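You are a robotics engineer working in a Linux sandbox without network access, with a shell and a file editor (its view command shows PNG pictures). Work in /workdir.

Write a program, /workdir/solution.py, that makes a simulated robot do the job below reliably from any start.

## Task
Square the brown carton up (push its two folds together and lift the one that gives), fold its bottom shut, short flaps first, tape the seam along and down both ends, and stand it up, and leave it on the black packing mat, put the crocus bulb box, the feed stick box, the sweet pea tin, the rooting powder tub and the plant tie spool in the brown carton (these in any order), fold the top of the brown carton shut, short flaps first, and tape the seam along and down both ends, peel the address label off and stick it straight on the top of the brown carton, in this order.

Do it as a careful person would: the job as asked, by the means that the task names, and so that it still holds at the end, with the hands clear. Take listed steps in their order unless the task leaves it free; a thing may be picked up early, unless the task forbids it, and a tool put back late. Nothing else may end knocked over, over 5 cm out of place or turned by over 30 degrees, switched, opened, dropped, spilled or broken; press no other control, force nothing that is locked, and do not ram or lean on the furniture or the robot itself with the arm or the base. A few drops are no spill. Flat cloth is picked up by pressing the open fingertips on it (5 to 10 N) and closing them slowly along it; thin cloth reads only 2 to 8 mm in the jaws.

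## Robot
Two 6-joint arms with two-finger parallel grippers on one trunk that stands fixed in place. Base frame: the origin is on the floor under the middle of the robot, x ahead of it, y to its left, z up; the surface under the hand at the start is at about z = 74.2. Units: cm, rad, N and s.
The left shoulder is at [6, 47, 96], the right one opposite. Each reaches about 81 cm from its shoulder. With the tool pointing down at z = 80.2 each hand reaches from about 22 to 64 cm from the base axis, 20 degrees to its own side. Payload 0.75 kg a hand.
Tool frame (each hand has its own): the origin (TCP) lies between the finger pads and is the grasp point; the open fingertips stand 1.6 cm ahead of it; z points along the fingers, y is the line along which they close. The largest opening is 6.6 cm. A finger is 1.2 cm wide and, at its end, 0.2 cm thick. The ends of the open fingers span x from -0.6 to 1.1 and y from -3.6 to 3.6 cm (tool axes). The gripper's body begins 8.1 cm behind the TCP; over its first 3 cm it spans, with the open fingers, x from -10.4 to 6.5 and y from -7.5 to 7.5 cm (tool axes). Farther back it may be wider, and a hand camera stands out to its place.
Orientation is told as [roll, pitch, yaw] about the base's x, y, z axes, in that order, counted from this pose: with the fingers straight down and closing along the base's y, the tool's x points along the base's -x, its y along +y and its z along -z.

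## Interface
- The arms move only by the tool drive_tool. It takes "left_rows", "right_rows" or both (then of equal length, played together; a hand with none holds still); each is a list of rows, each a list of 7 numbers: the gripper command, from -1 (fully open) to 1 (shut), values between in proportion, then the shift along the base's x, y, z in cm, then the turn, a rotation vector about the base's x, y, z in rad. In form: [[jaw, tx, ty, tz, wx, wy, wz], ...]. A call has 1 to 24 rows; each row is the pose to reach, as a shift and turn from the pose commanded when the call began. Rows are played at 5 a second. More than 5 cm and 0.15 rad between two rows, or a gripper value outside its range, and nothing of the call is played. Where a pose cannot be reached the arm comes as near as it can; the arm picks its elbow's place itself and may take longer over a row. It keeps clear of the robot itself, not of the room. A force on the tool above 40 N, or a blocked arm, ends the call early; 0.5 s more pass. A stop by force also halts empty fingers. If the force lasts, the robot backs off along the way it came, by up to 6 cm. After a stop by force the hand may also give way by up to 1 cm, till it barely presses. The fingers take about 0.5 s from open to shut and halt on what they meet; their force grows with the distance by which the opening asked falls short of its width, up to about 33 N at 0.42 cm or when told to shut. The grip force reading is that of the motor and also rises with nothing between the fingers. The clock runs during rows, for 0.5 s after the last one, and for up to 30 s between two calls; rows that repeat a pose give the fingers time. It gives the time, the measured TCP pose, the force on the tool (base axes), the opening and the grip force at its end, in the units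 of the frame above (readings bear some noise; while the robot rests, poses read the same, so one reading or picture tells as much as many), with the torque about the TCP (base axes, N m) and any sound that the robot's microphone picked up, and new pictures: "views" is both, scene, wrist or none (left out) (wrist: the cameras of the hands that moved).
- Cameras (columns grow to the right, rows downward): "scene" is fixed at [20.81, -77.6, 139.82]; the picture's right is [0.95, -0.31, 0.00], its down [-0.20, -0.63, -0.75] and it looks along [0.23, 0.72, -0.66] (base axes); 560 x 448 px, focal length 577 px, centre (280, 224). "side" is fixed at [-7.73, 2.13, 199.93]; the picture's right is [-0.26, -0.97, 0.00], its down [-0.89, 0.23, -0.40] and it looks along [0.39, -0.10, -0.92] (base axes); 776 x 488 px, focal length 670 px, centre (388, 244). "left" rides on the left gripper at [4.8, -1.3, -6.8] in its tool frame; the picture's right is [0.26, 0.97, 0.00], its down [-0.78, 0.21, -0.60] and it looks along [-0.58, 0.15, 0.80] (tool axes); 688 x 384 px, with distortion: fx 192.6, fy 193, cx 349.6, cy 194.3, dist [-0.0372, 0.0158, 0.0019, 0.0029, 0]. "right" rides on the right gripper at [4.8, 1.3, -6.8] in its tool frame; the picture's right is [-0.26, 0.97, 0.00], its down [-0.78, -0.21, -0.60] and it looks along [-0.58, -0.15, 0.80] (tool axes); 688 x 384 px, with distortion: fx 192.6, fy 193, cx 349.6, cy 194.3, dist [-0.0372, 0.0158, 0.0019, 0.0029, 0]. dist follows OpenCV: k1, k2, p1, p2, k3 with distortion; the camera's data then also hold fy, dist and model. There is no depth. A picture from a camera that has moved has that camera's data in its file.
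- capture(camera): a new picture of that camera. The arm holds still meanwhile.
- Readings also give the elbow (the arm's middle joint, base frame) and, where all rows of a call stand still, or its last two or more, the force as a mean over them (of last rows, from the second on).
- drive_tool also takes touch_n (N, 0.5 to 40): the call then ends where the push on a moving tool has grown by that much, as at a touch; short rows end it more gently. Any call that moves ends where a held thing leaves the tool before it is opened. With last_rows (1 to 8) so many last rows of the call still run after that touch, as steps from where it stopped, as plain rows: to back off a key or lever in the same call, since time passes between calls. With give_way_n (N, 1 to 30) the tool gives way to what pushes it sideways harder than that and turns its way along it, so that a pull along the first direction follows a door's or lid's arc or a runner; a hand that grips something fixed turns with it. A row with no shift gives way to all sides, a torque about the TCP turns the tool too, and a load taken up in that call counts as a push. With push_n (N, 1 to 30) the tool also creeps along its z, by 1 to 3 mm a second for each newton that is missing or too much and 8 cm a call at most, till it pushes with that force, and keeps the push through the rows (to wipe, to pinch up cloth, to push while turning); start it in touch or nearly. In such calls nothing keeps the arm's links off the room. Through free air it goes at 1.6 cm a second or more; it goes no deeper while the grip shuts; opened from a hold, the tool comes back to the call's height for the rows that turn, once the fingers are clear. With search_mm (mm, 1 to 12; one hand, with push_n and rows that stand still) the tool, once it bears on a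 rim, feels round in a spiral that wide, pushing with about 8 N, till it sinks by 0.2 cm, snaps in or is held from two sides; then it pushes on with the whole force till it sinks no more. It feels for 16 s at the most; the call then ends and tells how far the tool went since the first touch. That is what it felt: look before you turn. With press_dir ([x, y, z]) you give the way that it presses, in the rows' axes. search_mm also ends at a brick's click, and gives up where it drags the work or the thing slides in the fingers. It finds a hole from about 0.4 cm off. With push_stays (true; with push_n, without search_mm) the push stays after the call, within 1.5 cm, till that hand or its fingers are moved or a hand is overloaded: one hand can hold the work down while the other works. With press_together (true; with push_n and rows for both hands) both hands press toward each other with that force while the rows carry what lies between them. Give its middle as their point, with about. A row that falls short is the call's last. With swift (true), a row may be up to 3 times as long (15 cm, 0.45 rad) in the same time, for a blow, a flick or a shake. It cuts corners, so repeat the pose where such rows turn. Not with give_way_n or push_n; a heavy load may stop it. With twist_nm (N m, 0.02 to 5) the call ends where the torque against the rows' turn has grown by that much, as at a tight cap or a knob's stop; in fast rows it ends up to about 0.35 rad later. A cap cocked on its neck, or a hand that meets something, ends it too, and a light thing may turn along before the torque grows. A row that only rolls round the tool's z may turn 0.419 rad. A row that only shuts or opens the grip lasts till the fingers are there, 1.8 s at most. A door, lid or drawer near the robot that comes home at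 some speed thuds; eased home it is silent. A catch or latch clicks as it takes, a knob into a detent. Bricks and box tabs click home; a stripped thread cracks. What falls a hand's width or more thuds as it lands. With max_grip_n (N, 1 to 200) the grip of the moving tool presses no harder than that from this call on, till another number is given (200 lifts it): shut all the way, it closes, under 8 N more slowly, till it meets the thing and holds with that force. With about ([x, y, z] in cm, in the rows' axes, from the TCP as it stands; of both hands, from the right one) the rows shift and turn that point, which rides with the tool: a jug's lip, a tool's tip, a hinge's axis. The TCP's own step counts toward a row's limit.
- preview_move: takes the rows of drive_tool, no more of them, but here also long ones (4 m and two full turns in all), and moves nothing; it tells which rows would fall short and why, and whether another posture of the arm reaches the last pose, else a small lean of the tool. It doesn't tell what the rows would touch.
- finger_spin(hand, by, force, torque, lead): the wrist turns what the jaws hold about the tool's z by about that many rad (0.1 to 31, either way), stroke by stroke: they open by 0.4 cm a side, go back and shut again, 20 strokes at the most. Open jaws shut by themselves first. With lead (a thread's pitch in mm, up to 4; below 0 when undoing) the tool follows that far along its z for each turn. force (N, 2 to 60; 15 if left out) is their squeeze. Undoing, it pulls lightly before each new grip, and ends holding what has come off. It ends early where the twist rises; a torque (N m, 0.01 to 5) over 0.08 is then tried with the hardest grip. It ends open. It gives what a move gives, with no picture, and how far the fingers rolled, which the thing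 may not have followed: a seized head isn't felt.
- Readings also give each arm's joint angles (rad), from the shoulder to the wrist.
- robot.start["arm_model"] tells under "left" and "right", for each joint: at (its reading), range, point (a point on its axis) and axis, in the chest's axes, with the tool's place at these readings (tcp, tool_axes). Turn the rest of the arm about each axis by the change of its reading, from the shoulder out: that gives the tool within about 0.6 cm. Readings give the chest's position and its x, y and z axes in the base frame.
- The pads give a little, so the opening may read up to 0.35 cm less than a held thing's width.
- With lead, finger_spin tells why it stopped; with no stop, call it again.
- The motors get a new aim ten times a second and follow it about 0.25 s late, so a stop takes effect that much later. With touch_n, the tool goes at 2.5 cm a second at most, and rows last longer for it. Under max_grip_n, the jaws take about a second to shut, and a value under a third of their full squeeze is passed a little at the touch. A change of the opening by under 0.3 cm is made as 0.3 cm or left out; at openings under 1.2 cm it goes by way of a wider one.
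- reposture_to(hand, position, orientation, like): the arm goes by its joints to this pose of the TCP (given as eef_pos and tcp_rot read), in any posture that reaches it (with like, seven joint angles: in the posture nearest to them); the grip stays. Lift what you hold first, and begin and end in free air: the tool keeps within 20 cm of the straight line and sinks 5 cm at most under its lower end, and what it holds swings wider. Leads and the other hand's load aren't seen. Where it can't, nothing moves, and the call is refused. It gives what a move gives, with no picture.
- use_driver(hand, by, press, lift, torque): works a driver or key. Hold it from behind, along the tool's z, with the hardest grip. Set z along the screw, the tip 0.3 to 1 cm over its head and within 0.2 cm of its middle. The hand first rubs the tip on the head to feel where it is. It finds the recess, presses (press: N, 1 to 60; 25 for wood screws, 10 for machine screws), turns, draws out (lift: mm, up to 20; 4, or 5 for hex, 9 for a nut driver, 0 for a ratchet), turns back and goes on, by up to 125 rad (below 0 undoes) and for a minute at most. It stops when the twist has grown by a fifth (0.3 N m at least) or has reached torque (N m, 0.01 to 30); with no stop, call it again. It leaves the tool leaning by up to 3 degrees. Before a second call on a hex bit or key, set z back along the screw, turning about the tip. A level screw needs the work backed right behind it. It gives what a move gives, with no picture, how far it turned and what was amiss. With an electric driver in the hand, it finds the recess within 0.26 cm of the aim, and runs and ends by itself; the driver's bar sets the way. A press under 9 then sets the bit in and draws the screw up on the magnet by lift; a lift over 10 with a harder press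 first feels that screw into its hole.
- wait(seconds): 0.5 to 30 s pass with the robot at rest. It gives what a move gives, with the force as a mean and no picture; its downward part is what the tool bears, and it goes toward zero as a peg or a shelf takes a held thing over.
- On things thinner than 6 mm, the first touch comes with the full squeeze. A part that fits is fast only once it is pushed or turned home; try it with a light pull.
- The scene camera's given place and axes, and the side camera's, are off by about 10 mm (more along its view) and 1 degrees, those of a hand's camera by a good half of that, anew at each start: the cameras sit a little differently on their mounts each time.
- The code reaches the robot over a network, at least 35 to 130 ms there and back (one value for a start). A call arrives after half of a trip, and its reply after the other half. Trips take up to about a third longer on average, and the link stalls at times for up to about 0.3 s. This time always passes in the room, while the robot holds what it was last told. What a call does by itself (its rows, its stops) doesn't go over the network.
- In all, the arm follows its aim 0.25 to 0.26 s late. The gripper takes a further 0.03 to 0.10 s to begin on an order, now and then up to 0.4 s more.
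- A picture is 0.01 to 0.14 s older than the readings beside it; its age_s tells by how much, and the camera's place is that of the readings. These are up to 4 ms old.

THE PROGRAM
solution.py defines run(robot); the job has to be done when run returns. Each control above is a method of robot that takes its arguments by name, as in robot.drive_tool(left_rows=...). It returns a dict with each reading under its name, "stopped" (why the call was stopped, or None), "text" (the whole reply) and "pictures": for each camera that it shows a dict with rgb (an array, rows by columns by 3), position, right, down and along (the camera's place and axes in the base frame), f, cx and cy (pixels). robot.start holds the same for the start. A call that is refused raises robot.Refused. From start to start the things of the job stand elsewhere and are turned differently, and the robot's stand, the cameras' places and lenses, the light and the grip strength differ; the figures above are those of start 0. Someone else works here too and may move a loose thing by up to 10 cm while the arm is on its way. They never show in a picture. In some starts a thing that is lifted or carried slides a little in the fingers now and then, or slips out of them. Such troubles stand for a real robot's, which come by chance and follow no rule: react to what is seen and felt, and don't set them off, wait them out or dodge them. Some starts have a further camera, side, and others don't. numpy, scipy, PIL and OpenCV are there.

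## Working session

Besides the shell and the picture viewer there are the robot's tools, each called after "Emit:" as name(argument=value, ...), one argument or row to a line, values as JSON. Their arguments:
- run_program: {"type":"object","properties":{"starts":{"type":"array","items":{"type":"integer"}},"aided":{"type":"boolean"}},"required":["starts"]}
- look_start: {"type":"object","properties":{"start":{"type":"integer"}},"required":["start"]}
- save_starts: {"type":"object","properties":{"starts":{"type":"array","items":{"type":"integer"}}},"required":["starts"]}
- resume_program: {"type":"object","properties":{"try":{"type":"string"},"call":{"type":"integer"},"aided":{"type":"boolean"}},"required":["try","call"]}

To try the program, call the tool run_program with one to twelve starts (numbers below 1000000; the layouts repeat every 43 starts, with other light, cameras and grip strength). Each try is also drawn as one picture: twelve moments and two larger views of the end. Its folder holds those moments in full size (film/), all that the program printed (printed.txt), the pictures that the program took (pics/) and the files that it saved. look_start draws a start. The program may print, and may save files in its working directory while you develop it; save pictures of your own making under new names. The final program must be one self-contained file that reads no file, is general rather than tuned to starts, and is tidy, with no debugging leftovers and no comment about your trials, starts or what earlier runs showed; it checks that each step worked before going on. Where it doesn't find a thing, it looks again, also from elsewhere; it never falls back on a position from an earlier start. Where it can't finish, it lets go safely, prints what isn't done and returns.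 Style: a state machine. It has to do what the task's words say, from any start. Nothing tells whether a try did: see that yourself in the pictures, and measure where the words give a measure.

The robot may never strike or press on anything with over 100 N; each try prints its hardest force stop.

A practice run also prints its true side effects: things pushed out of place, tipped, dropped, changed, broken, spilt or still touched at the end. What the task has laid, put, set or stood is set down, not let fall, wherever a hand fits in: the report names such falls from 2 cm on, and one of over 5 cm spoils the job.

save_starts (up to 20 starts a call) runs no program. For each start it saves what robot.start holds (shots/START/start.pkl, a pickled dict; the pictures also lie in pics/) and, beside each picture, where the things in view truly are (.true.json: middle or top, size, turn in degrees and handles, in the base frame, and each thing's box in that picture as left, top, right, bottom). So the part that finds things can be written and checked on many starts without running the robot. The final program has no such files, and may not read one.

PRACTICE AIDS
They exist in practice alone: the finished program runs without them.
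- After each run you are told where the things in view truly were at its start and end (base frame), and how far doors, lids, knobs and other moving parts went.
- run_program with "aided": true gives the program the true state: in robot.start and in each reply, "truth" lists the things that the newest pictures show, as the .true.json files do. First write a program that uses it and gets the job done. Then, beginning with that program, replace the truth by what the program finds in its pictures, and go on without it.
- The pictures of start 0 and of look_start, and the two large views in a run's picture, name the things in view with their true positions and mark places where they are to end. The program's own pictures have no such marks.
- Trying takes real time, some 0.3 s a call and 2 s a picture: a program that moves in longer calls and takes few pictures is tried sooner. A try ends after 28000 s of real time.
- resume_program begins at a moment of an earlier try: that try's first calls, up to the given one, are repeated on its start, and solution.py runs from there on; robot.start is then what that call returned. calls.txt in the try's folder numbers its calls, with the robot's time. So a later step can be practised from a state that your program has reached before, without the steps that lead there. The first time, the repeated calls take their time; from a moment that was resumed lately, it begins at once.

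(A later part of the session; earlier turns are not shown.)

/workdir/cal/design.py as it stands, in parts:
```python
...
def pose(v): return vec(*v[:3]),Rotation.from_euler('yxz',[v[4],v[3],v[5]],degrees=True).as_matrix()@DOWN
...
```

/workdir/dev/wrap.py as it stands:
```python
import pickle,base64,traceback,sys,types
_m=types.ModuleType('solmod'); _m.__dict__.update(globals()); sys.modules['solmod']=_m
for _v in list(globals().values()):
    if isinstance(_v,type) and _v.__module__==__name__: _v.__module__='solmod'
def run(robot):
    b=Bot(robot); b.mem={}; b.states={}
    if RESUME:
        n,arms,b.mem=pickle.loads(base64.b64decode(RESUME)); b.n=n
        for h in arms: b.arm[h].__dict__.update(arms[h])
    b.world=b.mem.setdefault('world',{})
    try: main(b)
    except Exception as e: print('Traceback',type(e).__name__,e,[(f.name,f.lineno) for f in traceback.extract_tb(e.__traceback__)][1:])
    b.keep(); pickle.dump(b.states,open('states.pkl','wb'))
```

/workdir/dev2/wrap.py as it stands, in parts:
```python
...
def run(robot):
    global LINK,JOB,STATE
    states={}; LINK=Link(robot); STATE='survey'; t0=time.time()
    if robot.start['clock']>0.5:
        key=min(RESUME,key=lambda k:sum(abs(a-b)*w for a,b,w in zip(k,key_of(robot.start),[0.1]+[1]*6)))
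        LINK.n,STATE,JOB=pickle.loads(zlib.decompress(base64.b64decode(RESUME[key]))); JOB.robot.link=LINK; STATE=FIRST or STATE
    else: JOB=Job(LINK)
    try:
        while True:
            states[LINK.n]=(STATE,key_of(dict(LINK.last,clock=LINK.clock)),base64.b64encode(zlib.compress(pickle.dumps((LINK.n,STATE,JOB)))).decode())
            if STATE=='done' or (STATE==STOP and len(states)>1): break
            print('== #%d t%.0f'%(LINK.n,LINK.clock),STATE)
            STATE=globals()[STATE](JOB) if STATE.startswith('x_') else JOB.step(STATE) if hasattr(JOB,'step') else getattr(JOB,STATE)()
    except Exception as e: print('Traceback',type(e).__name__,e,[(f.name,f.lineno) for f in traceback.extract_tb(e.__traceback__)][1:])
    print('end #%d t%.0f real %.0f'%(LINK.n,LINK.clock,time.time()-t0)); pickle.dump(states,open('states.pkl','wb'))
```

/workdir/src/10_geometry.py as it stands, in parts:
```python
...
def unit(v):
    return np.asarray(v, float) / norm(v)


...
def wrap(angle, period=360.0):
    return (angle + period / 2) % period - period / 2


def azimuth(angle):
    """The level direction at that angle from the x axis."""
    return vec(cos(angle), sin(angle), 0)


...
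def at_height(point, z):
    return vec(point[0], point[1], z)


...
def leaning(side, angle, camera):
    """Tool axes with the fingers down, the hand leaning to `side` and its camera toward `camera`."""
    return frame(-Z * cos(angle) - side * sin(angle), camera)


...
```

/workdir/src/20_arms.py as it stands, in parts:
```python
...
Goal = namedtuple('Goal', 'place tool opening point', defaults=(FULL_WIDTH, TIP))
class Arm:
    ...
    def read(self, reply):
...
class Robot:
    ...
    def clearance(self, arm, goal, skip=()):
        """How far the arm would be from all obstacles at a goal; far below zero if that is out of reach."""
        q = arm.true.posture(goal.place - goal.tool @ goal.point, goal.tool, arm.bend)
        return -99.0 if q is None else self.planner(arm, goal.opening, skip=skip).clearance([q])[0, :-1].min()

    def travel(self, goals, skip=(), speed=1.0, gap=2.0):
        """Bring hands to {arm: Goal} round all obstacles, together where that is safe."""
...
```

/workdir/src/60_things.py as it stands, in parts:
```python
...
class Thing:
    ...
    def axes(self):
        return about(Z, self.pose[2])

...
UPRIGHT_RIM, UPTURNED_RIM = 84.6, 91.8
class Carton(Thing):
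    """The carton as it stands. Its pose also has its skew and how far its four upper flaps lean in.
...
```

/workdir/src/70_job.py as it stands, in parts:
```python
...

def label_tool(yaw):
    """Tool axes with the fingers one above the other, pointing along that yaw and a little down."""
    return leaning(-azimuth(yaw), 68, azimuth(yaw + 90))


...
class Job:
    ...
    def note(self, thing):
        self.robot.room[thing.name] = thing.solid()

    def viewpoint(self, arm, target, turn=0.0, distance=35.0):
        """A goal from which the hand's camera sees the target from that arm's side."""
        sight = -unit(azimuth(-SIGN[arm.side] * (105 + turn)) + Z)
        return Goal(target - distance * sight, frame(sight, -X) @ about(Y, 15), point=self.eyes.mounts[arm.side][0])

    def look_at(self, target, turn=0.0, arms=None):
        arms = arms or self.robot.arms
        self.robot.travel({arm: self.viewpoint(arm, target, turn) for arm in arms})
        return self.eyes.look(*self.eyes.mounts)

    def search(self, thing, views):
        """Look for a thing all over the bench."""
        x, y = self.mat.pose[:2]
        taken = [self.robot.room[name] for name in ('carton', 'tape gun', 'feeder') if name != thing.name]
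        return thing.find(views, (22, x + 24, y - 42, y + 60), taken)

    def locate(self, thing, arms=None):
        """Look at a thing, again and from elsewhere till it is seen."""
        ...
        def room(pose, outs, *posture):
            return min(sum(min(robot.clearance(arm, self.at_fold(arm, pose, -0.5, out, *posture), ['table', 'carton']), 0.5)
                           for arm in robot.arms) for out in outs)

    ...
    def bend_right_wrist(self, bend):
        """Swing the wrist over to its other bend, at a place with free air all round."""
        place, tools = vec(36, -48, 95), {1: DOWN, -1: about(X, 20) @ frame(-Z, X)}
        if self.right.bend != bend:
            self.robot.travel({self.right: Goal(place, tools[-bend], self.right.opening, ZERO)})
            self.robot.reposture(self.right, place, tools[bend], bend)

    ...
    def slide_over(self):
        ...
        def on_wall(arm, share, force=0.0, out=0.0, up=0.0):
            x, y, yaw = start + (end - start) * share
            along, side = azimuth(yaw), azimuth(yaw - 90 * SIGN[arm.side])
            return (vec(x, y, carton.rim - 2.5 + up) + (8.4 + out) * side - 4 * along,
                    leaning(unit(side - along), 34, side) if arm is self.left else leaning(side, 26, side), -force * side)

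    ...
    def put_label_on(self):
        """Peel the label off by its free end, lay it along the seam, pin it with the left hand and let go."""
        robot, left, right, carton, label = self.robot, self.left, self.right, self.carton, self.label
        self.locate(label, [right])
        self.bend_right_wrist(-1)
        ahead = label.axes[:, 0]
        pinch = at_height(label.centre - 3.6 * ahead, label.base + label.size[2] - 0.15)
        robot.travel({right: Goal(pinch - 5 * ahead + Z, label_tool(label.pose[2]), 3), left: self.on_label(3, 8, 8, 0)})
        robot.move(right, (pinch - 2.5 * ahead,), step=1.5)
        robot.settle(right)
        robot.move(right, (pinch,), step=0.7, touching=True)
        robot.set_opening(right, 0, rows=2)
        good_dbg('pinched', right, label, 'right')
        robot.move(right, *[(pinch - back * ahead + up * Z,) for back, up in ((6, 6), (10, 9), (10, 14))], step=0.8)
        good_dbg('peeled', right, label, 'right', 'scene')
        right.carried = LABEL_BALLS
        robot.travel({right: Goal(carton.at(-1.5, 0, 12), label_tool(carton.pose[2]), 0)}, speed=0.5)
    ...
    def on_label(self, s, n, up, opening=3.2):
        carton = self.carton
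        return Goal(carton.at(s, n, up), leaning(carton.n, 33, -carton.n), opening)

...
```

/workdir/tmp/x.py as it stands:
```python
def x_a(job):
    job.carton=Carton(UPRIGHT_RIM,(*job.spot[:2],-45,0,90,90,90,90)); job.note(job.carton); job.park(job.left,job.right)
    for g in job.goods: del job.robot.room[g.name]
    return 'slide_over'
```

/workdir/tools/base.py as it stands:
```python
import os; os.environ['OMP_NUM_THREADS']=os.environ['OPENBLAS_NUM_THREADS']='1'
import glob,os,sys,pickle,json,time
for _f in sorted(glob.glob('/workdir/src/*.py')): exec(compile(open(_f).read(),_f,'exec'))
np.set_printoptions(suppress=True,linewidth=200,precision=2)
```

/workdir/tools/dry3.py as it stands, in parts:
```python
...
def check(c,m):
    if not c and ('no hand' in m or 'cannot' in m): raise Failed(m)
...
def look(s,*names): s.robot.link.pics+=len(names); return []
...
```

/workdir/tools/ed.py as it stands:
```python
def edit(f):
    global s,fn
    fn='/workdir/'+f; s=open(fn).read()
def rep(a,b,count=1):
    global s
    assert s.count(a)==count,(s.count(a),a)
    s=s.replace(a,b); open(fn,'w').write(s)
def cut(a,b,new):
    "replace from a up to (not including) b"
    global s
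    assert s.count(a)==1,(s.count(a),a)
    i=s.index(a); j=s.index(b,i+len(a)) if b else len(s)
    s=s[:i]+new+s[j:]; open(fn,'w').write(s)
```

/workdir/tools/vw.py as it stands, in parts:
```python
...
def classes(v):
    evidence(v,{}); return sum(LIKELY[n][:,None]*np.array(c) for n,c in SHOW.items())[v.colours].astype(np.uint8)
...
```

```bash
cd /workdir; cat > tmp/e.py <<'E'
exec(open('/workdir/tools/ed.py').read())
edit('src/70_job.py')
cut("    def look_at(self","    def search(",'''    def look_at(self, target, turn=0.0, arms=None):
        """Take pictures with all cameras, those of the hands from the first viewpoint that is free."""
        robot, goals = self.robot, {}
        for arm, more in product(arms or robot.arms, (0, 25, 50, -25, 70)):
            goal = self.viewpoint(arm, target, turn + more)
            if arm not in goals and robot.clearance(arm, goal) > 1:
                goals[arm] = goal
        check(goals, 'there is no place to look from')
        robot.travel(goals)
        return self.eyes.look(*self.eyes.mounts)

''')
rep("leaning(unit(side - along), 34, side)","leaning(unit(side - along), 34 - 16 * share, side)")
E
python3 tmp/e.py; ./dry x=tmp/x.py first=x_a gap=0.5 | sed 's/r:feeder -1.8, //; s/, r:label -1.6//; s/press_label.l:label -0.1.//; s/put_label_on.arms -0.9.//' | awk 'NF>1'
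```

```text
17  FAIL press_label the left arm cannot reach [ 46. -12.  88.] [728]
22  FAIL press_label the left arm cannot reach [ 46. -12.  88.] [728]
30 put_label_on[r:tape -0.8, arms -0.9] 
```

```bash
cd /workdir; sed -i 's/leaning(carton.n, 33, -carton.n)/leaning(carton.n, 42, -carton.n)/' src/70_job.py; cat > tmp/x2.py <<'E'
def x_b(job):
    R=job.robot; label=job.label; o=[]
    job.carton=Carton(UPRIGHT_RIM,(*(job.mat.pose[:2]+[-1,11]),15,0,90,90,90,90)); job.note(job.carton)
    for g in job.goods: del job.robot.room[g.name]
    job.bend_right_wrist(-1); ahead=label.axes[:,0]; pinch=at_height(label.centre-3.6*ahead,81.35)
    for lean in (68,60):
        tool=leaning(-ahead,lean,azimuth(label.pose[2]+90))
        o.append(round(min(R.clearance(job.right,Goal(pinch-b*ahead,tool,3),['feeder']) for b in (0,2.5,5)),1))
    if o[0]<1.5: out.append('%s %s %s'%(o,label.pose,job.gun.pose))
    return 'done'
E
./dry x=tmp/x2.py first=x_b gap=-9;  ./dry x=tmp/x.py first=x_a gap=0.5 | sed 's/r:feeder -1.8, //; s/, r:label -1.6//; s/press_label.l:label -0.1.//; s/put_label_on.arms -0.9.//' | awk 'NF>1'
```

```text
2 [np.float64(1.3), np.float64(2.0)] [ 68.2 -29.1  11. ] [ 57.89 -47.51  13.12]
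30 [np.float64(-1.1), np.float64(0.6)] [ 69.5 -22.5   9. ] [ 61.95 -35.26  24.25]
0  press_label[l:label -0.2]
1  press_label[l:label -0.2]
2  press_label[l:label -0.2]
3  press_label[l:label -0.2]
4  press_label[l:label -0.2]
5  press_label[l:label -0.2]
6  press_label[l:label -0.2]
7  press_label[l:label -0.2]
8  press_label[l:label -0.2]
9  press_label[l:label -0.2]
10  press_label[l:label -0.2]
11  press_label[l:label -0.2]
12  press_label[l:label -0.2]
13  press_label[l:label -0.2]
14  press_label[l:label -0.2]
15  press_label[l:label -0.2]
16  press_label[l:label -0.2]
17  press_label[l:label -0.2]
18  press_label[l:label -0.2]
19  press_label[l:label -0.2]
20  press_label[l:label -0.2]
21  press_label[l:label -0.2]
22  press_label[l:label -0.2]
23  press_label[l:label -0.2]
24  press_label[l:label -0.2]
26  press_label[l:label -0.2]
27  press_label[l:label -0.2]
28  press_label[l:label -0.2]
29  press_label[l:label -0.2]
30 put_label_on[r:tape -0.8, arms -0.9] press_label[l:label -0.2]
31  press_label[l:label -0.2]
32  press_label[l:label -0.2]
33  press_label[l:label -0.2]
34  press_label[l:label -0.2]
35  press_label[l:label -0.2]
36  press_label[l:label -0.2]
37  press_label[l:label -0.2]
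38  press_label[l:label -0.2]
39  press_label[l:label -0.2]
```

```bash
cd /workdir; cat > tmp/e.py <<'E'
exec(open('/workdir/tools/ed.py').read())
edit('src/70_job.py')
rep("def label_tool(yaw):","def label_tool(yaw, dip=22.0):")
rep("leaning(-azimuth(yaw), 68, azimuth(yaw + 90))","leaning(-azimuth(yaw), 90 - dip, azimuth(yaw + 90))")
rep("""        robot.travel({right: Goal(pinch - 5 * ahead + Z, label_tool(label.pose[2]), 3), left: self.on_label(3, 8, 8, 0)})
""","""        tool = max((label_tool(label.pose[2], dip) for dip in (22, 28, 34)),
                   key=lambda tool: min(0.8, robot.clearance(right, Goal(pinch - 2 * ahead, tool, 3), ['feeder', 'label'])))
        robot.travel({right: Goal(pinch - 5 * ahead + Z, tool, 3), left: self.on_label(3, 8, 8, 0)})
""")
E
python3 tmp/e.py; ./mk -r 100 340 FLAPS=top QUIET=0
```

```text
100_start9 340; 
```

Emit:
resume_program(
  try="100_start9",
  call=135,
  aided=true,
)

```text
start 9: the program ran to its end; ended at 505 s after 145 calls; force stops 4, the hardest at 51 N; side effects: sw gun on the floor; picture: runs/101_start9/film.png
truly, at the start (base frame, cm): brown carton middle [43.5, 0.5, 74.4], turned -90.0 degrees; black packing mat top [43.5, -7.0, 74.2], turned 90.0 degrees; crocus bulb box middle [34.0, 24.7, 76.0], turned 116.0 degrees; brown carton inside top [39.0, 0.5, 82.0], turned -90.0 degrees; feed stick box middle [46.3, 31.3, 75.2], turned -90.0 degrees; sweet pea tin middle [55.9, 26.1, 75.1], turned -70.0 degrees; rooting powder tub middle [63.9, 21.2, 76.0], turned -90.0 degrees; plant tie spool middle [64.1, 12.9, 76.0], turned -165.0 degrees; address label middle [66.5, -17.0, 81.5], turned -90.0 degrees; brown carton back bottom flap middle [34.6, -14.5, 75.3], turned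 to 0.0 degrees (shut 90.0, open 0.0); brown carton back wall middle [43.5, -14.5, 75.3], turned to 178.0 degrees (shut 90.0, open 0.0); brown carton front bottom flap middle [34.6, 0.5, 74.4], turned to 0.0 degrees (shut 90.0, open 0.0); brown carton left bottom flap middle [35.0, 4.0, 75.0], turned to 0.0 degrees (shut 90.0, open 0.0); brown carton left wall middle [43.5, 4.0, 75.0], turned to 2.0 degrees (shut 90.0, open 0.0); brown carton back top flap middle [52.4, -14.5, 75.3], turned to 0.0 degrees (shut 90.0, open 0.0); brown carton front top flap middle [52.4, 0.5, 74.4], turned to 0.0 degrees (shut 90.0, open 0.0)
truly, at the end (base frame, cm): brown carton middle [44.3, -8.0, 86.8], turned 135.0 degrees; black packing mat top [43.5, -7.0, 74.2], turned 90.0 degrees; crocus bulb box middle [34.0, 24.7, 76.0], turned 116.0 degrees; brown carton inside top [38.9, -13.4, 91.3], turned 135.0 degrees; feed stick box middle [46.3, 31.3, 75.2], turned -90.0 degrees; sweet pea tin middle [55.9, 26.1, 75.1], turned -70.0 degrees; rooting powder tub middle [63.9, 21.2, 76.0], turned -90.0 degrees; plant tie spool middle [33.1, 13.5, 76.2], turned -162.0 degrees; address label middle [66.5, -17.0, 81.5], turned -90.0 degrees; brown carton right top flap middle [31.2, -5.8, 78.3], turned to -0.1 degrees (shut 90.0, open 0.0); brown carton right wall middle [31.2, -5.8, 86.8], turned to 92.4 degrees (shut 90.0, open 0.0); brown carton right bottom flap middle [34.0, -8.3, 90.9], turned to 99.0 degrees (shut 90.0, open 0.0); brown carton front top flap middle [44.0, -8.3, 78.0], turned to 6.6 degrees (shut 90.0, open 0.0); brown carton front bottom flap middle [41.6, -10.7, 91.9], turned to 90.5 degrees (shut 90.0, open 0.0); brown carton back bottom flap middle [36.6,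 -16.6, 91.9], turned to 90.2 degrees (shut 90.0, open 0.0); brown carton back wall middle [33.9, -19.3, 86.8], turned to 87.6 degrees (shut 90.0, open 0.0)
truly, parts that move: brown carton back bottom flap turns from 90 (shut) to 0 (open) degrees: 0 at the start, -2.9 to 90.6 on the way, 90.2 at the end; brown carton back wall turns from 90 (shut) to 0 (open) degrees: 178 at the start, 45.5 to 178 on the way, 87.6 at the end; brown carton front bottom flap turns from 90 (shut) to 0 (open) degrees: 0 at the start, 0 to 90.6 on the way, 90.5 at the end; brown carton left bottom flap turns from 90 (shut) to 0 (open) degrees: 0 at the start, 0 to 158.9 on the way, 93.9 at the end; brown carton left wall turns from 90 (shut) to 0 (open) degrees: 2 at the start, 2 to 134.5 on the way, 92.4 at the end; brown carton back top flap turns from 90 (shut) to 0 (open) degrees: 0 at the start, -1.3 to 5.2 on the way, -1.1 at the end; brown carton front top flap turns from 90 (shut) to 0 (open) degrees: 0 at the start, -0.2 to 6.6 on the way, 6.6 at the end; brown carton left top flap turns from 90 (shut) to 0 (open) degrees: 0 at the start, 0 to 0 on the way, 0 at the end
.7]
#420 lifted r [-0.1 -0.2 -1.3] w4.33 rel[0.3 0.1 0.4] z80.1 yaw-160 tilt1 sn[-24.   13.7]
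  #423 STOP stopped in row 6 (right hand): the force on the tool passed its limit at 51 N (the readings are from after the
pack: an arm was stopped (stopped in row 6 (right hand): the force on the tool passed its limit at 51 N (the readings are from after the stop); the commanded pose is now the measured one)
#430 set r [-0.2 -0.4 -0.5] w4.44 rel[0.2 0.2 1.3] z76.9 yaw-160 tilt6 sn[-24.1  13.4]
#433 left r [-0.2 -0.5 -1.3] w6.60 rel[ 0.4  0.2 -3.5] z76.2 yaw-160 tilt0 sn[-23.9  13.5]
#437 see carton [ 39.2 -13.7 -45.3  -2.5   6.7   7.8   5.7   5.1] q1.6 moved 0.6 carton off [-0.6 15.8  0.3]_[44.6 -7.6 86.8] y135 t90 bw87 lw92 rw92
#440 see plant tie spool [31.7 13.1 65. ] q1.6 moved 0.3 ([31.9, 13.1, 76.2], -160.0, 0)
#444 astride (0, -20) r [-0.3 -0.3 -0.6] w6.60 rel[0.5 0.3 0.8] z76.2 yaw-160 tilt0 sn[-24.2  13.6]
#446 lifted r [-0.4 -0.3 -1.5] w4.33 rel[0.4 0.3 0.7] z80.2 yaw-160 tilt1 sn[-24.3  13.5]
  #448 STOP stopped in row 6 (right hand): the force on the tool passed its limit at 46 N (the readings are from after the
pack: an arm was stopped (stopped in row 6 (right hand): the force on the tool passed its limit at 46 N (the readings are from after the stop); the commanded pose is now the measured one)
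#456 set r [-0.1 -0.1  0.1] w4.44 rel[0.3 0.4 1.4] z77.6 yaw-160 tilt6 sn[-24.4  13.8]
#459 left r [-0.  -0.1 -0.6] w6.60 rel[ 0.6  0.1 -4.2] z76.2 yaw-160 tilt0 sn[-23.9  13.9]
#463 see carton [ 38.7 -14.3 -44.9  -2.7   5.9   7.6   6.    5.6] q1.6 moved 0.8 carton off [-0.6 15.9  0.9]_[44.1 -8.1 86.8] y136 t90 bw87 lw92 rw92
#466 see plant tie spool [32.1 13.2 65. ] q1.6 moved 0.4 ([32.3, 13.1, 76.2], -160.0, 0)
#470 astride (0, -20) r [-0.1 -0.4 -0.4] w6.60 rel[0.3 0.4 0.6] z76.2 yaw-160 tilt0 sn[-23.8  14.9]
#472 lifted r [-0.1 -0.4 -1.4] w4.32 rel[0.4 0.3 0.8] z80.4 yaw-160 tilt1 sn[-23.8  15. ]
  #474 STOP stopped in row 6 (right hand): the force on the tool passed its limit at 40 N (the readings are from after the
pack: an arm was stopped (stopped in row 6 (right hand): the force on the tool passed its limit at 40 N (the readings are from after the stop); the commanded pose is now the measured one)
#482 set r [0.  0.2 1.2] w4.39 rel[0.3 0.4 1.3] z78.6 yaw-160 tilt5 sn[-24.2  15.4]
#485 left r [-0.1  0.1  0.1] w6.59 rel[ 1.1  0.2 -4.9] z76.2 yaw-162 tilt0 sn[-23.6  15.8]
Traceback Failed it did not work in 4 tries [('step', 1917)]
end #485 t505 real 211
```

```bash
cd /workdir; sed -n '338,342p' runs/100_start9/calls.txt | cut -c1-100; cat > tmp/e.py <<'E'
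exec(open('/workdir/tools/ed.py').read())
edit('dev2/wrap.py')
rep("        LINK.n,STATE,JOB=pickle.loads","        assert abs(key[0]-robot.start['clock'])<15,'wrong call'\n        LINK.n,STATE,JOB=pickle.loads")
E
python3 tmp/e.py; ./mk -r 100 340 FLAPS=top QUIET=0
```

```text
338 615.1 s drive_tool
339 616.1 s drive_tool
340 617.5 s drive_tool
341 620.7 s drive_tool
342 627.2 s drive_tool
100_start9 340; 
```

Emit:
resume_program(
  try="100_start9",
  call=340,
  aided=true,
)

```text
start 9: the program ran to its end; ended at 988 s after 215 calls; force stops 0; side effects: none; picture: runs/102_start9/film.png
truly, at the start (base frame, cm): brown carton middle [43.5, 0.5, 74.4], turned -90.0 degrees; black packing mat top [43.5, -7.0, 74.2], turned 90.0 degrees; crocus bulb box middle [34.0, 24.7, 76.0], turned 116.0 degrees; brown carton inside top [39.0, 0.5, 82.0], turned -90.0 degrees; feed stick box middle [46.3, 31.3, 75.2], turned -90.0 degrees; sweet pea tin middle [55.9, 26.1, 75.1], turned -70.0 degrees; rooting powder tub middle [63.9, 21.2, 76.0], turned -90.0 degrees; plant tie spool middle [64.1, 12.9, 76.0], turned -165.0 degrees; address label middle [66.5, -17.0, 81.5], turned -90.0 degrees; brown carton back bottom flap middle [34.6, -14.5, 75.3], turned to 0.0 degrees (shut 90.0, open 0.0); brown carton back wall middle [43.5, -14.5, 75.3], turned to 178.0 degrees (shut 90.0, open 0.0); brown carton front bottom flap middle [34.6, 0.5, 74.4], turned to 0.0 degrees (shut 90.0, open 0.0); brown carton left bottom flap middle [35.0, 4.0, 75.0], turned to 0.0 degrees (shut 90.0, open 0.0); brown carton left wall middle [43.5, 4.0, 75.0], turned to 2.0 degrees (shut 90.0, open 0.0); brown carton back top flap middle [52.4, -14.5, 75.3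], turned to 0.0 degrees (shut 90.0, open 0.0); brown carton front top flap middle [52.4, 0.5, 74.4], turned to 0.0 degrees (shut 90.0, open 0.0)
truly, at the end (base frame, cm): brown carton middle [46.4, -2.8, 79.4], turned -164.0 degrees; black packing mat top [43.5, -7.0, 74.2], turned 90.0 degrees; crocus bulb box middle [45.9, 1.2, 76.9], turned 17.0 degrees; brown carton inside top [44.2, 4.6, 75.0], turned -164.0 degrees; feed stick box middle [43.7, 8.3, 76.1], turned -164.0 degrees; sweet pea tin middle [44.0, 7.4, 78.4], turned -162.0 degrees; rooting powder tub middle [46.3, 1.2, 80.9], turned -162.0 degrees; plant tie spool middle [43.9, 8.2, 81.5], turned 65.0 degrees; address label middle [44.5, 4.6, 84.7], turned -74.0 degrees; brown carton back top flap middle [43.7, 8.5, 84.5], turned to 90.4 degrees (shut 90.0, open 0.0); brown carton left top flap middle [51.6, 6.9, 83.8], turned to 95.5 degrees (shut 90.0, open 0.0); brown carton front top flap middle [45.3, 0.9, 84.5], turned to 90.3 degrees (shut 90.0, open 0.0); brown carton right top flap middle [37.5, 2.4, 84.0], turned to 91.5 degrees (shut 90.0, open 0.0); brown carton back wall middle [42.6, 12.1, 79.4], turned to 87.8 degrees (shut 90.0, open 0.0); brown carton left wall middle [55.3, 7.8, 79.4], turned to 92.2 degrees (shut 90.0, open 0.0); brown carton back bottom flap middle [43.7, 8.5, 74.4], turned to 90.0 degrees (shut 90.0, open 0.0)
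truly, parts that move: brown carton back bottom flap turns from 90 (shut) to 0 (open) degrees: 0 at the start, 0 to 90 on the way, 90 at the end; brown carton back wall turns from 90 (shut) to 0 (open) degrees: 178 at the start, 87.7 to 178 on the way, 87.8 at the end; brown carton front bottom flap turns from 90 (shut) to 0 (open) degrees: 0 at the start, 0 to 90.4 on the way, 90 at the end; brown carton left bottom flap turns from 90 (shut) to 0 (open) degrees: 0 at the start, 0 to 91.1 on the way, 89.7 at the end; brown carton left wall turns from 90 (shut) to 0 (open) degrees: 2 at the start, 2 to 92.3 on the way, 92.2 at the end; brown carton back top flap turns from 90 (shut) to 0 (open) degrees: 0 at the start, -39.1 to 90.5 on the way, 90.4 at the end; brown carton front top flap turns from 90 (shut) to 0 (open) degrees: 0 at the start, -37.6 to 90.4 on the way, 90.3 at the end; brown carton right wall turns from 90 (shut) to 0 (open) degrees: 92.3 at the start, 92.2 to 92.3 on the way, 92.2 at the end
 true [ 12.2   0.9  -5.9 -10.9] F [  8   5 -11] w2.18 carton off [-0.8  0.3  1.7]
#458 [11.6  0.3  0.7] true [ 12.    1.1   0.1 -10.9] F [ 3 -1 -8] w2.18 carton off [-0.8  0.3  1.7]
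#460 [ 3.  -0.1  1.7] true [ 3.2  0.4  1.2 -4.5] F [3 4 2] w2.18 carton off [-0.8  0.3  1.7]
#465 [-10.    0.1   1.2] true [-8.9  0.4  1.2 44.6] F [ 3 -4  4] w2.18 carton off [-0.8  0.3  1.7]
#469 [-13.6  -0.2  -1. ] true [-13.1   0.1  -1.4  58.1] F [-3  0 -1] w2.18 carton off [-0.8  0.3  1.7]
#471 [-12.6   0.   -4. ] true [-13.1  -0.1  -5.5  55.5] F [-3 -5  0] w2.26 carton off [-0.8  0.3  1.7]
#473 [-12.3  -0.3  -5.3] true [-12.9  -0.2  -6.8  50.7] F [-9  5 -9] w2.28 carton off [-0.8  0.3  1.7]
#475 [-12.1  -0.2  -5.6] true [-12.8  -0.2  -7.   46.2] F [-9  3 -9] w2.28 carton off [-0.8  0.3  1.7]
#477 [-12.3  -0.   -5.8] true [-13.2  -0.1  -7.2  41.3] F [-9  4 -7] w2.28 carton off [-0.8  0.3  1.7]
#479 [-12.8  -0.   -5.8] true [-13.8  -0.3  -7.1  36.7] F [-9  4 -6] w2.28 carton off [-0.8  0.3  1.7]
  #480 heard snap
#481 [-17.7   0.    4.3] true [-18.8   0.3   3.5  18.8] F [ -1   0 -10] w2.27 carton off [-0.8  0.3  1.7]
#490 see tape gun [ 62.4 -40.3   9.2] q1.6 moved 0.3 None
== #492 t884 slide_over
#496 see carton [ 40.1 -12.7 -41.6   1.   90.   90.   90.   90. ] q1.6 moved 0.5 carton off [-0.3  0.3  1.6]_[ 35.1 -18.1  79.4] y140 t90 btf90 bw87 ftf90 ltf95 lw92 rtf91 rw92
#502 see carton [46.1  5.1 17.7  2.4 90.  90.  90.  90. ] q1.7 moved 4.3 carton off [-0.1  0.1  0.3]_[48.4 -2.1 79.4] y-162 t90 btf90 bw87 ftf90 ltf95 rtf91 rw92
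slide_over: the carton did not slide along
#510 see carton [46.1  5.  17.5  1.5 90.  90.  90.  90. ] q1.7 moved 0.1 carton off [-0.   0.2  0.5]_[48.4 -2.1 79.4] y-162 t90 btf90 bw87 ftf90 ltf95 rtf91 rw92
#516 see carton [44.4  4.6 15.9  2.4 90.  90.  90.  90. ] q1.7 moved 2.5 carton off [-0.1  0.   0.1]_[46.4 -2.8 79.4] y-164 t90 btf90 bw87 ftf90 ltf95 rtf91 rw92
== #516 t924 put_label_on
#520 see label [ 66.1 -17.3  -0.7] q1.7 moved 0.1 None
#530 pinched r [ 0.3 -0.1  0.7] w0.00 
#534 peeled r [-0.2  0.2 -0.7] w0.00 
#540 over r [0.  0.1 0.1] w0.00 
#542 laid r [-0.1 -0.1  0.1] w0.00 
#548 out r [ 0.2  0.1 -0.6] w1.30 
put_label_on: the controller broke the call off; the robot may have moved
  #554 REACH right row 7 (row 7: the arm is stretched; short by 0.3 cm and 0.017 rad)
Traceback Failed an arm was stopped (out of reach) [('step', 1916), ('free_hands', 1907), ('bend_right_wrist', 1734), ('travel', 421), ('play', 338)]
end #554 t988 real 1723
```

```bash
cd /workdir; head -48 runs/102_start9/printed.txt | cut -c1-170; tail -8 runs/102_start9/calls.txt; ls runs/102_start9/pics | grep png | tail -16 | tr '\n' ' '
```

```text
== #340 t618 pack
#344 see carton [ 39.5  -9.6 -44.    1.1   9.3   5.3 -36.8 -46.5] q1.4 moved 0.8 carton off [-0.3  0.2  0. ]_[ 34.1 -14.8  79.4] y136 t90 btf-38 bw87 ftf-37 ltf0 lw92 rtf
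#347 see plant tie spool [32.3 14.  65. ] q0.0 moved 1.3 ([39.2, 9.1, 76.2], -162.0, 0)
#357 see plant tie spool [39.   8.8  0. ] q1.2 moved 0.0 ([39.2, 9.1, 76.2], -162.0, 0)
pack: the plant tie spool is not where it was
#364 see plant tie spool [39.2  8.7  0. ] q2.1 moved 0.2 ([39.2, 9.1, 76.2], -162.0, 0)
#368 astride (330, -40) l [0.1 0.1 0.1] w6.60 rel[-0.   0.3  0.1] z76.2 yaw-162 tilt0 sn[-13.2  13.3]
#370 lifted l [0.1 0.2 0. ] w4.33 rel[0.1 0.4 0.1] z81.1 yaw-162 tilt1 sn[-13.2  13.6]
#376 set l [ 0. -0.  0.] w4.33 rel[0.2 0.4 0.1] z76.2 yaw143 tilt1 sn[-21.5  11.2]
#379 left l [-0.1  0.1 -0.2] w6.60 rel[ 0.3  0.3 -4.6] z76.2 yaw143 tilt0 sn[-21.5  11.2]
== #379 t674 pack
#383 see carton [ 39.4  -9.7 -44.3   0.9   7.9   6.2 -36.1 -43.2] q1.4 moved 0.0 carton off [-0.2  0.2  0.3]_[ 34.1 -14.9  79.4] y136 t90 btf-38 bw87 ftf-37 ltf0 lw92 rtf
#386 see plant tie spool [31.5 13.5 65. ] q1.7 moved 0.5 ([31.8, 13.4, 76.2], 143.0, 0)
#388 astride (30, -20) r [-0.2 -0.4 -0.5] w6.60 rel[0.5 0.4 0.7] z76.2 yaw143 tilt0 sn[-21.6  11.2]
#390 lifted r [-0.1 -0.3 -1.5] w4.32 rel[0.2 0.4 0.6] z80.1 yaw143 tilt1 sn[-21.8  11.1]
#396 set r [-0.1  0.2  0.3] w4.32 rel[ 0.6 -0.1  0.6] z82.8 yaw3 tilt5 sn[0.3 3.6]
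#399 left r [-0.1  0.1 -0.4] w6.60 rel[  0.8   0.1 -15.3] z81.5 yaw5 tilt0 sn[0.3 3.9]
#400 see plant tie spool [ 42.1  -7.3 -44.3] q0.9 moved 0.4 ([42.4, -7.1, 81.5], 5.0, 0)
== #400 t709 fold_short_flaps
#404 see carton [ 39.6  -9.6 -44.3   2.    8.5   6.6 -34.7 -43.1] q1.5 moved 0.2 carton off [-0.3  0.   0.3]_[ 34.1 -14.9  79.4] y136 t90 btf-38 bw87 ftf-37 ltf0 lw92 rtf
  #409 STOP stopped in row 1 (right hand): the held thing left the tool; the commanded pose is now the measured one
#409 pinched l[-0.1 -0.1  0.2] F[-1  1 -2] w6.6 r[0. 0. 0.] F[-3 -2  0] w1.7 _[ 34.4 -15.4  79.4] y137 t90 bw87 ftf-37 ltf160 lw92
#416 see carton [ 39.8 -10.3 -43.9   1.   45.4   6.3 -36.8 -41.3] q1.4 moved 0.7 carton off [-0.2  0.3  0.9]_[ 34.6 -15.5  79.4] y137 t90 btf-38 bw87 ftf-37 ltf95 lw92 rt
#421 pinched l[0.2 0.2 0.2] F[-3  2  0] w6.6 r[-0.6 -0.2 -0.4] F[4 6 0] w1.8 _[ 34.4 -15.5  79.4] y137 t90 bw87 ftf-37 rtf154 rw92
#428 see carton [ 39.8 -10.3 -43.9   0.8  90.   79.6 -36.9 -45.2] q1.4 moved 0.1 carton off [-0.4  0.2  0.9]_[ 34.4 -15.5  79.4] y137 t90 btf-38 bw87 ftf-37 ltf95 lw92 rt
== #428 t763 seal
#431 right down l[-0.9 -0.4 -0.4] F[-1  4  2] w0.0 r[-0.7 -0.1 -0.4] F[ 0  3 13] w6.6 _[ 33.6 -16.8  79.4] y138 t90 btf-23 bw87 ftf90 ltf95 lw92 rtf91
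#432 down l[-1.7 -0.5 -0.7] F[ 1 -4 10] w0.0 r[-0.7 -0.1 -0.4] F[-2  2 12] w6.5 _[ 33.6 -16.8  79.4] y138 t90 btf90 bw87 ftf90 ltf95 rtf91 rw92
#436 held l[0.2 0.2 0.1] F[-2  5 15] w6.6 r[-0.1  0.1 -0.3] F[ 4  4 -1] w6.6 _[ 35.1 -18.1  79.4] y140 t90 btf90 bw87 ftf90 ltf95 rtf91 rw92
#440 see carton [ 40.4 -13.  -41.7   1.7  90.   90.   90.   90. ] q1.6 moved 2.4 carton off [-0.8  0.3  1.7]_[ 35.1 -18.1  79.4] y140 t90 btf90 bw87 ftf90 rtf91 rw92
#444 see tape gun [ 62.1 -40.5   7.7] q1.0 moved 1.2 None
#447 gun l[0.1 0.  0.1] F[-2  2 14] w6.6 r[ 0.  -0.1  0. ] F[-1 -1  8] w2.7 _[ 35.1 -18.1  79.4] y140 t90 btf90 bw87 ftf90 rtf91 rw92
#450 up l[ 0.1 -0.   0.1] F[ 0  0 15] w6.6 r[-0.4 -0.  -0.9] F[ 2  0 -9] w2.2 _[ 35.1 -18.1  79.4] y140 t90 btf90 bw87 ftf90 rtf91 rw92
#454 [14.9  0.2 -5.1] true [15.2  1.  -5.5 -9.6] F [  0   0 -10] w2.18 carton off [-0.8  0.3  1.7]
#456 [11.8  0.1 -5.4] true [ 12.2   0.9  -5.9 -10.9] F [  8   5 -11] w2.18 carton off [-0.8  0.3  1.7]
#458 [11.6  0.3  0.7] true [ 12.    1.1   0.1 -10.9] F [ 3 -1 -8] w2.18 carton off [-0.8  0.3  1.7]
#460 [ 3.  -0.1  1.7] true [ 3.2  0.4  1.2 -4.5] F [3 4 2] w2.18 carton off [-0.8  0.3  1.7]
#465 [-10.    0.1   1.2] true [-8.9  0.4  1.2 44.6] F [ 3 -4  4] w2.18 carton off [-0.8  0.3  1.7]
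#469 [-13.6  -0.2  -1. ] true [-13.1   0.1  -1.4  58.1] F [-3  0 -1] w2.18 carton off [-0.8  0.3  1.7]
#471 [-12.6   0.   -4. ] true [-13.1  -0.1  -5.5  55.5] F [-3 -5  0] w2.26 carton off [-0.8  0.3  1.7]
#473 [-12.3  -0.3  -5.3] true [-12.9  -0.2  -6.8  50.7] F [-9  5 -9] w2.28 carton off [-0.8  0.3  1.7]
#475 [-12.1  -0.2  -5.6] true [-12.8  -0.2  -7.   46.2] F [-9  3 -9] w2.28 carton off [-0.8  0.3  1.7]
#477 [-12.3  -0.   -5.8] true [-13.2  -0.1  -7.2  41.3] F [-9  4 -7] w2.28 carton off [-0.8  0.3  1.7]
#479 [-12.8  -0.   -5.8] true [-13.8  -0.3  -7.1  36.7] F [-9  4 -6] w2.28 carton off [-0.8  0.3  1.7]
  #480 heard snap
#481 [-17.7   0.    4.3] true [-18.8   0.3   3.5  18.8] F [ -1   0 -10] w2.27 carton off [-0.8  0.3  1.7]
#490 see tape gun [ 62.4 -40.3   9.2] q1.6 moved 0.3 None
== #492 t884 slide_over
547 973.6 s drive_tool
548 973.8 s capture
549 975.0 s drive_tool
550 981.9 s drive_tool
551 983.9 s drive_tool
552 985.0 s drive_tool
553 986.2 s drive_tool
554 988.2 s drive_tool
557_scene.png 558_right.png 559_left.png 563_scene.png 564_right.png 565_left.png 567_scene.png 568_right.png 569_left.png 579_right.png 582_right.png 583_scene.png 588_right.png 589_left.png 591_left.png 597_left.png 
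```

View /workdir/runs/102_start9/film.png

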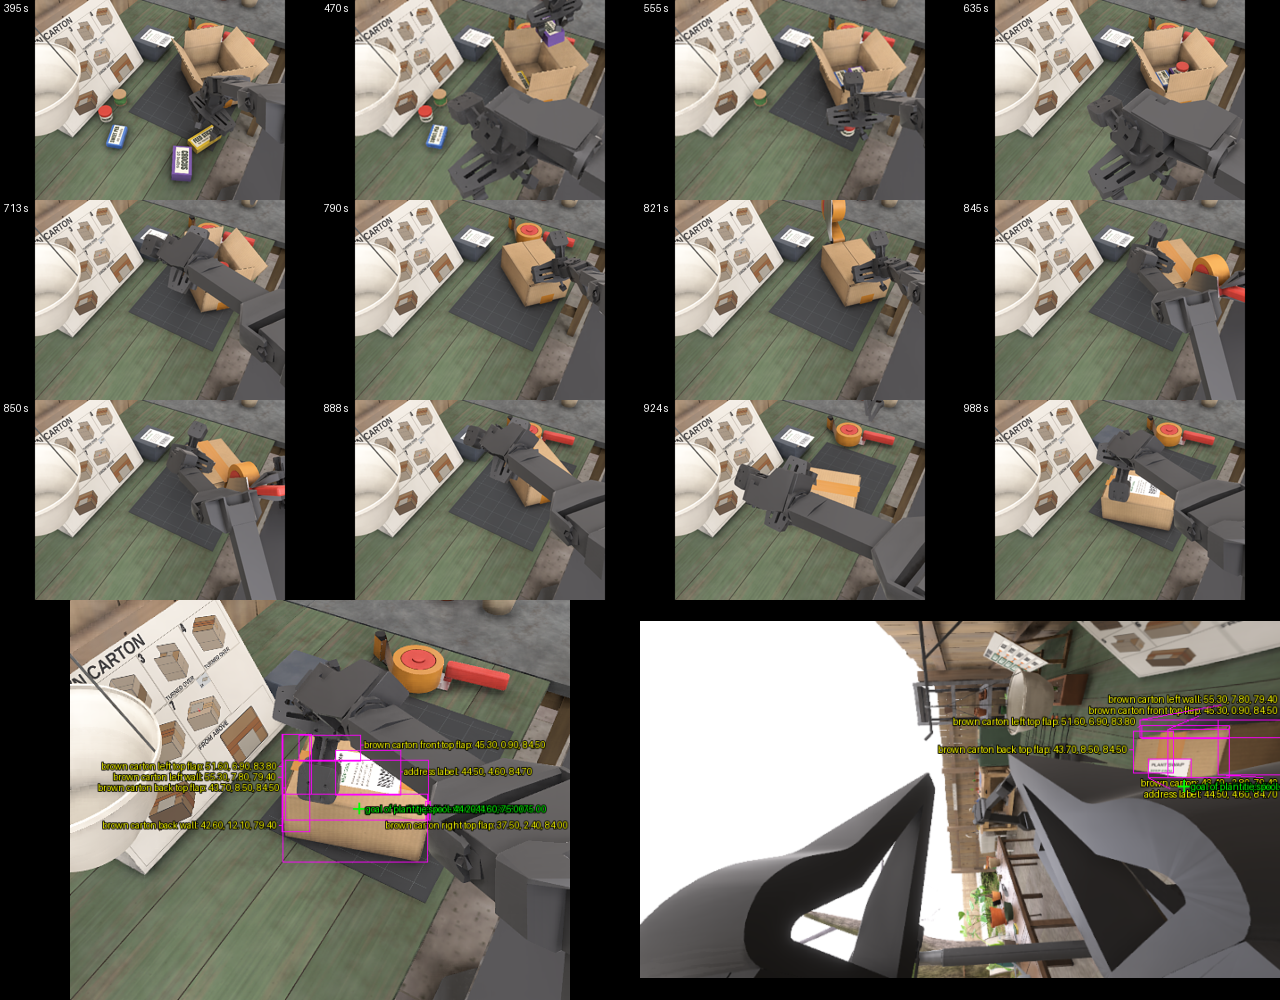

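```bash
cd /workdir; ls -l --time-style=full-iso runs/102_start9/pics/*.png runs/102_start9/fit* | awk '{print substr($7,1,8),$9}' | sed 's/runs.102_start9.//' | tail -32 | tr '\n' ' '; python3 - <<'E'
import cv2,numpy as np
r='/workdir/runs/102_start9/pics/'
a=[cv2.resize(cv2.imread(r+f+'.png'),(516,288)) for f in ('579_right','582_right','588_right','589_left','591_left','597_left')]
cv2.imwrite('/workdir/tmp/v.png',np.vstack([np.hstack(a[:3]),np.hstack(a[3:])]))
E
```

```text
00:00:00 pics/509_scene.png 00:00:00 pics/514_scene.png 00:00:00 pics/518_scene.png 00:00:00 pics/520_scene.png 00:00:00 pics/522_scene.png 00:00:00 pics/524_scene.png 00:00:00 pics/526_scene.png 00:00:00 pics/528_scene.png 00:00:00 pics/530_scene.png 00:00:00 pics/539_right.png 00:00:00 pics/543_scene.png 00:00:00 pics/544_right.png 00:00:00 pics/545_left.png 00:00:00 pics/549_scene.png 00:00:00 pics/550_right.png 00:00:00 pics/551_left.png 00:00:00 pics/557_scene.png 00:00:00 pics/558_right.png 00:00:00 pics/559_left.png 00:00:00 pics/563_scene.png 00:00:00 pics/564_right.png 00:00:00 pics/565_left.png 00:00:00 pics/567_scene.png 00:00:00 pics/568_right.png 00:00:00 pics/569_left.png 00:00:00 pics/579_right.png 00:00:00 pics/582_right.png 00:00:00 pics/583_scene.png 00:00:00 pics/588_right.png 00:00:00 pics/589_left.png 00:00:00 pics/591_left.png 00:00:00 pics/597_left.png 
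```

View /workdir/tmp/v.png

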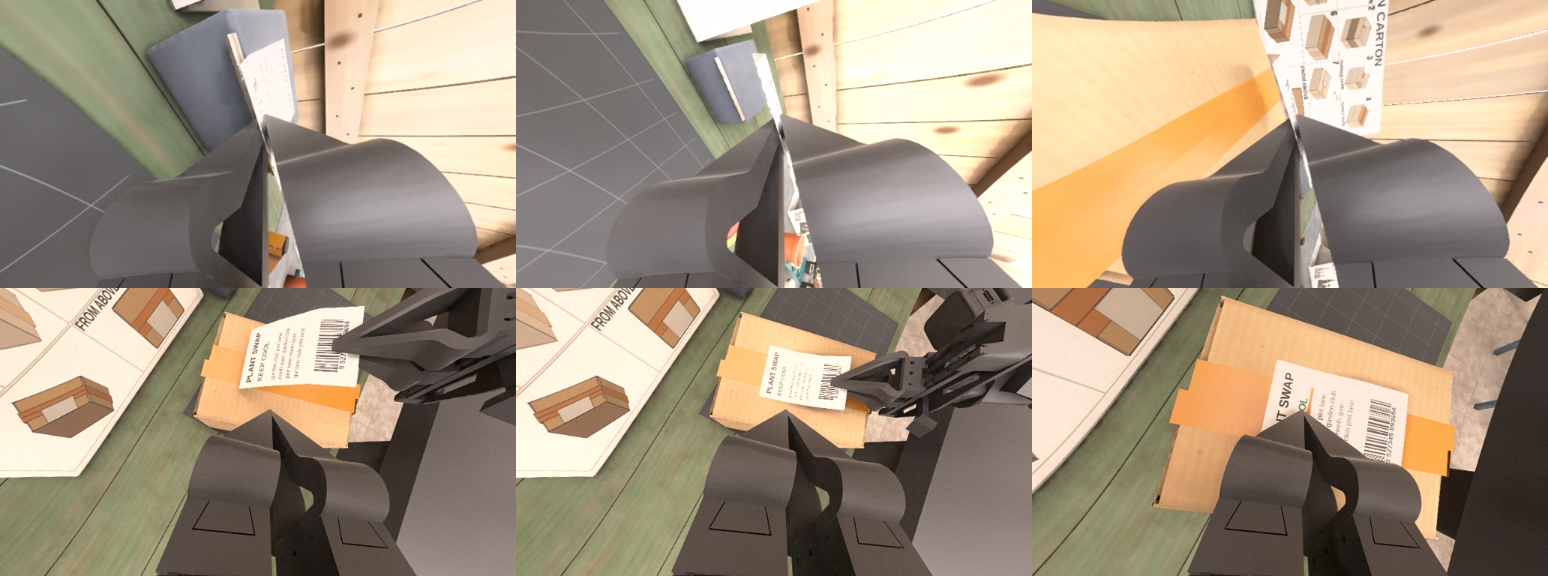

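```bash
cd /workdir; python3 - <<'E'
import cv2,numpy as np,glob
r='/workdir/runs/'
f=[r+'102_start9/fit444_tape.png',r+'102_start9/fit490_tape.png',r+'098_start9/fit113_tape.png',r+'098_start9/fit150_tape.png']
cv2.imwrite('/workdir/tmp/v.png',np.hstack([cv2.imread(x) for x in f]))
E
grep -l "tape gun" shots/9/pics/*.true.json | head -1 | xargs python3 -c "
import sys,json
print([t for t in json.load(open(sys.argv[1]))['things'] if 'gun' in t['name']])"; python3 -c "
import pickle;print(pickle.load(open('cal/guns.pkl','rb'))[9])"
```

```text
[ 61.49692566 -39.30974982   4.85176449]Traceback (most recent call last):
  File "<string>", line 3, in <module>
    print([t for t in json.load(open(sys.argv[1]))['things'] if 'gun' in t['name']])
                                     ~~~~~~~~^^^
IndexError: list index out of range
```

View /workdir/tmp/v.png

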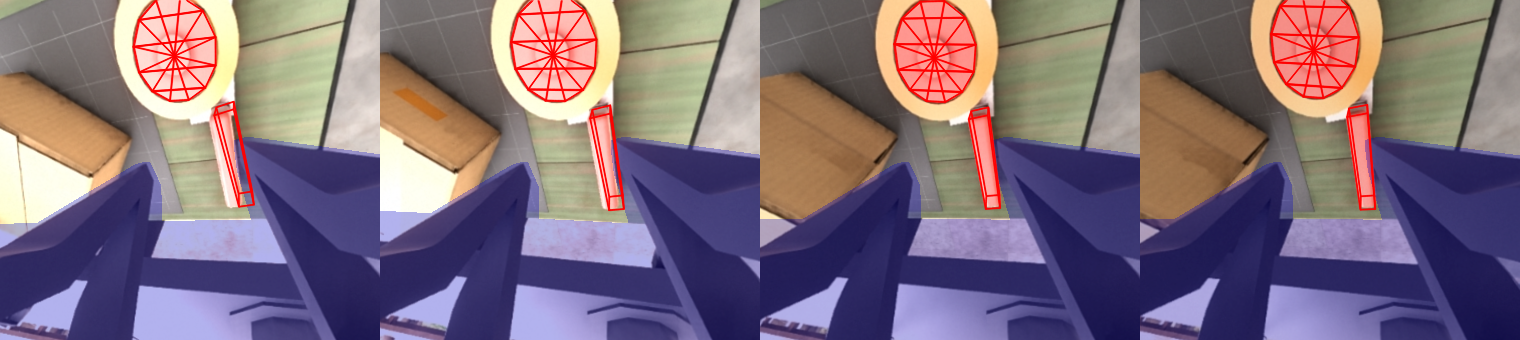

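```bash
cd /workdir; ls runs/102_start9/pics/*right.png | tr '\n' ' ' | sed 's/runs.102_start9.pics.//g'; python3 - <<'E'
import cv2,numpy as np,glob
exec(open('/workdir/tools/vw.py').read())
fs=sorted(glob.glob('runs/102_start9/pics/*right.png')); f=[x for x in fs if 484<int(x.split('/')[-1][:3])<500]; print(f)
im=cv2.imread(f[-1])[:,:,::-1]
class V: pass
v=V(); v.rgb=np.ascontiguousarray(im); v.colours=None; v.gains=np.ones(3)
cv2.imwrite('tmp/v.png',np.hstack([im[:,:,::-1],classes(v)]))
print(im[150,370:410:3].tolist(),im[60,320:340:5].tolist())
E
```

```text
391_right.png 395_right.png 398_right.png 402_right.png 405_right.png 431_right.png 435_right.png 449_right.png 452_right.png 464_right.png 476_right.png 488_right.png 493_right.png 539_right.png 544_right.png 550_right.png 558_right.png 564_right.png 568_right.png 579_right.png 582_right.png 588_right.png ['runs/102_start9/pics/488_right.png', 'runs/102_start9/pics/493_right.png']
[[176, 174, 140], [180, 171, 138], [243, 212, 194], [255, 244, 238], [252, 218, 213], [255, 218, 211], [255, 213, 206], [253, 175, 165], [244, 155, 136], [132, 103, 79], [146, 133, 124], [138, 125, 123], [138, 126, 123], [132, 122, 119]] [[255, 216, 208], [255, 218, 210], [255, 218, 210], [255, 218, 210]]
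```

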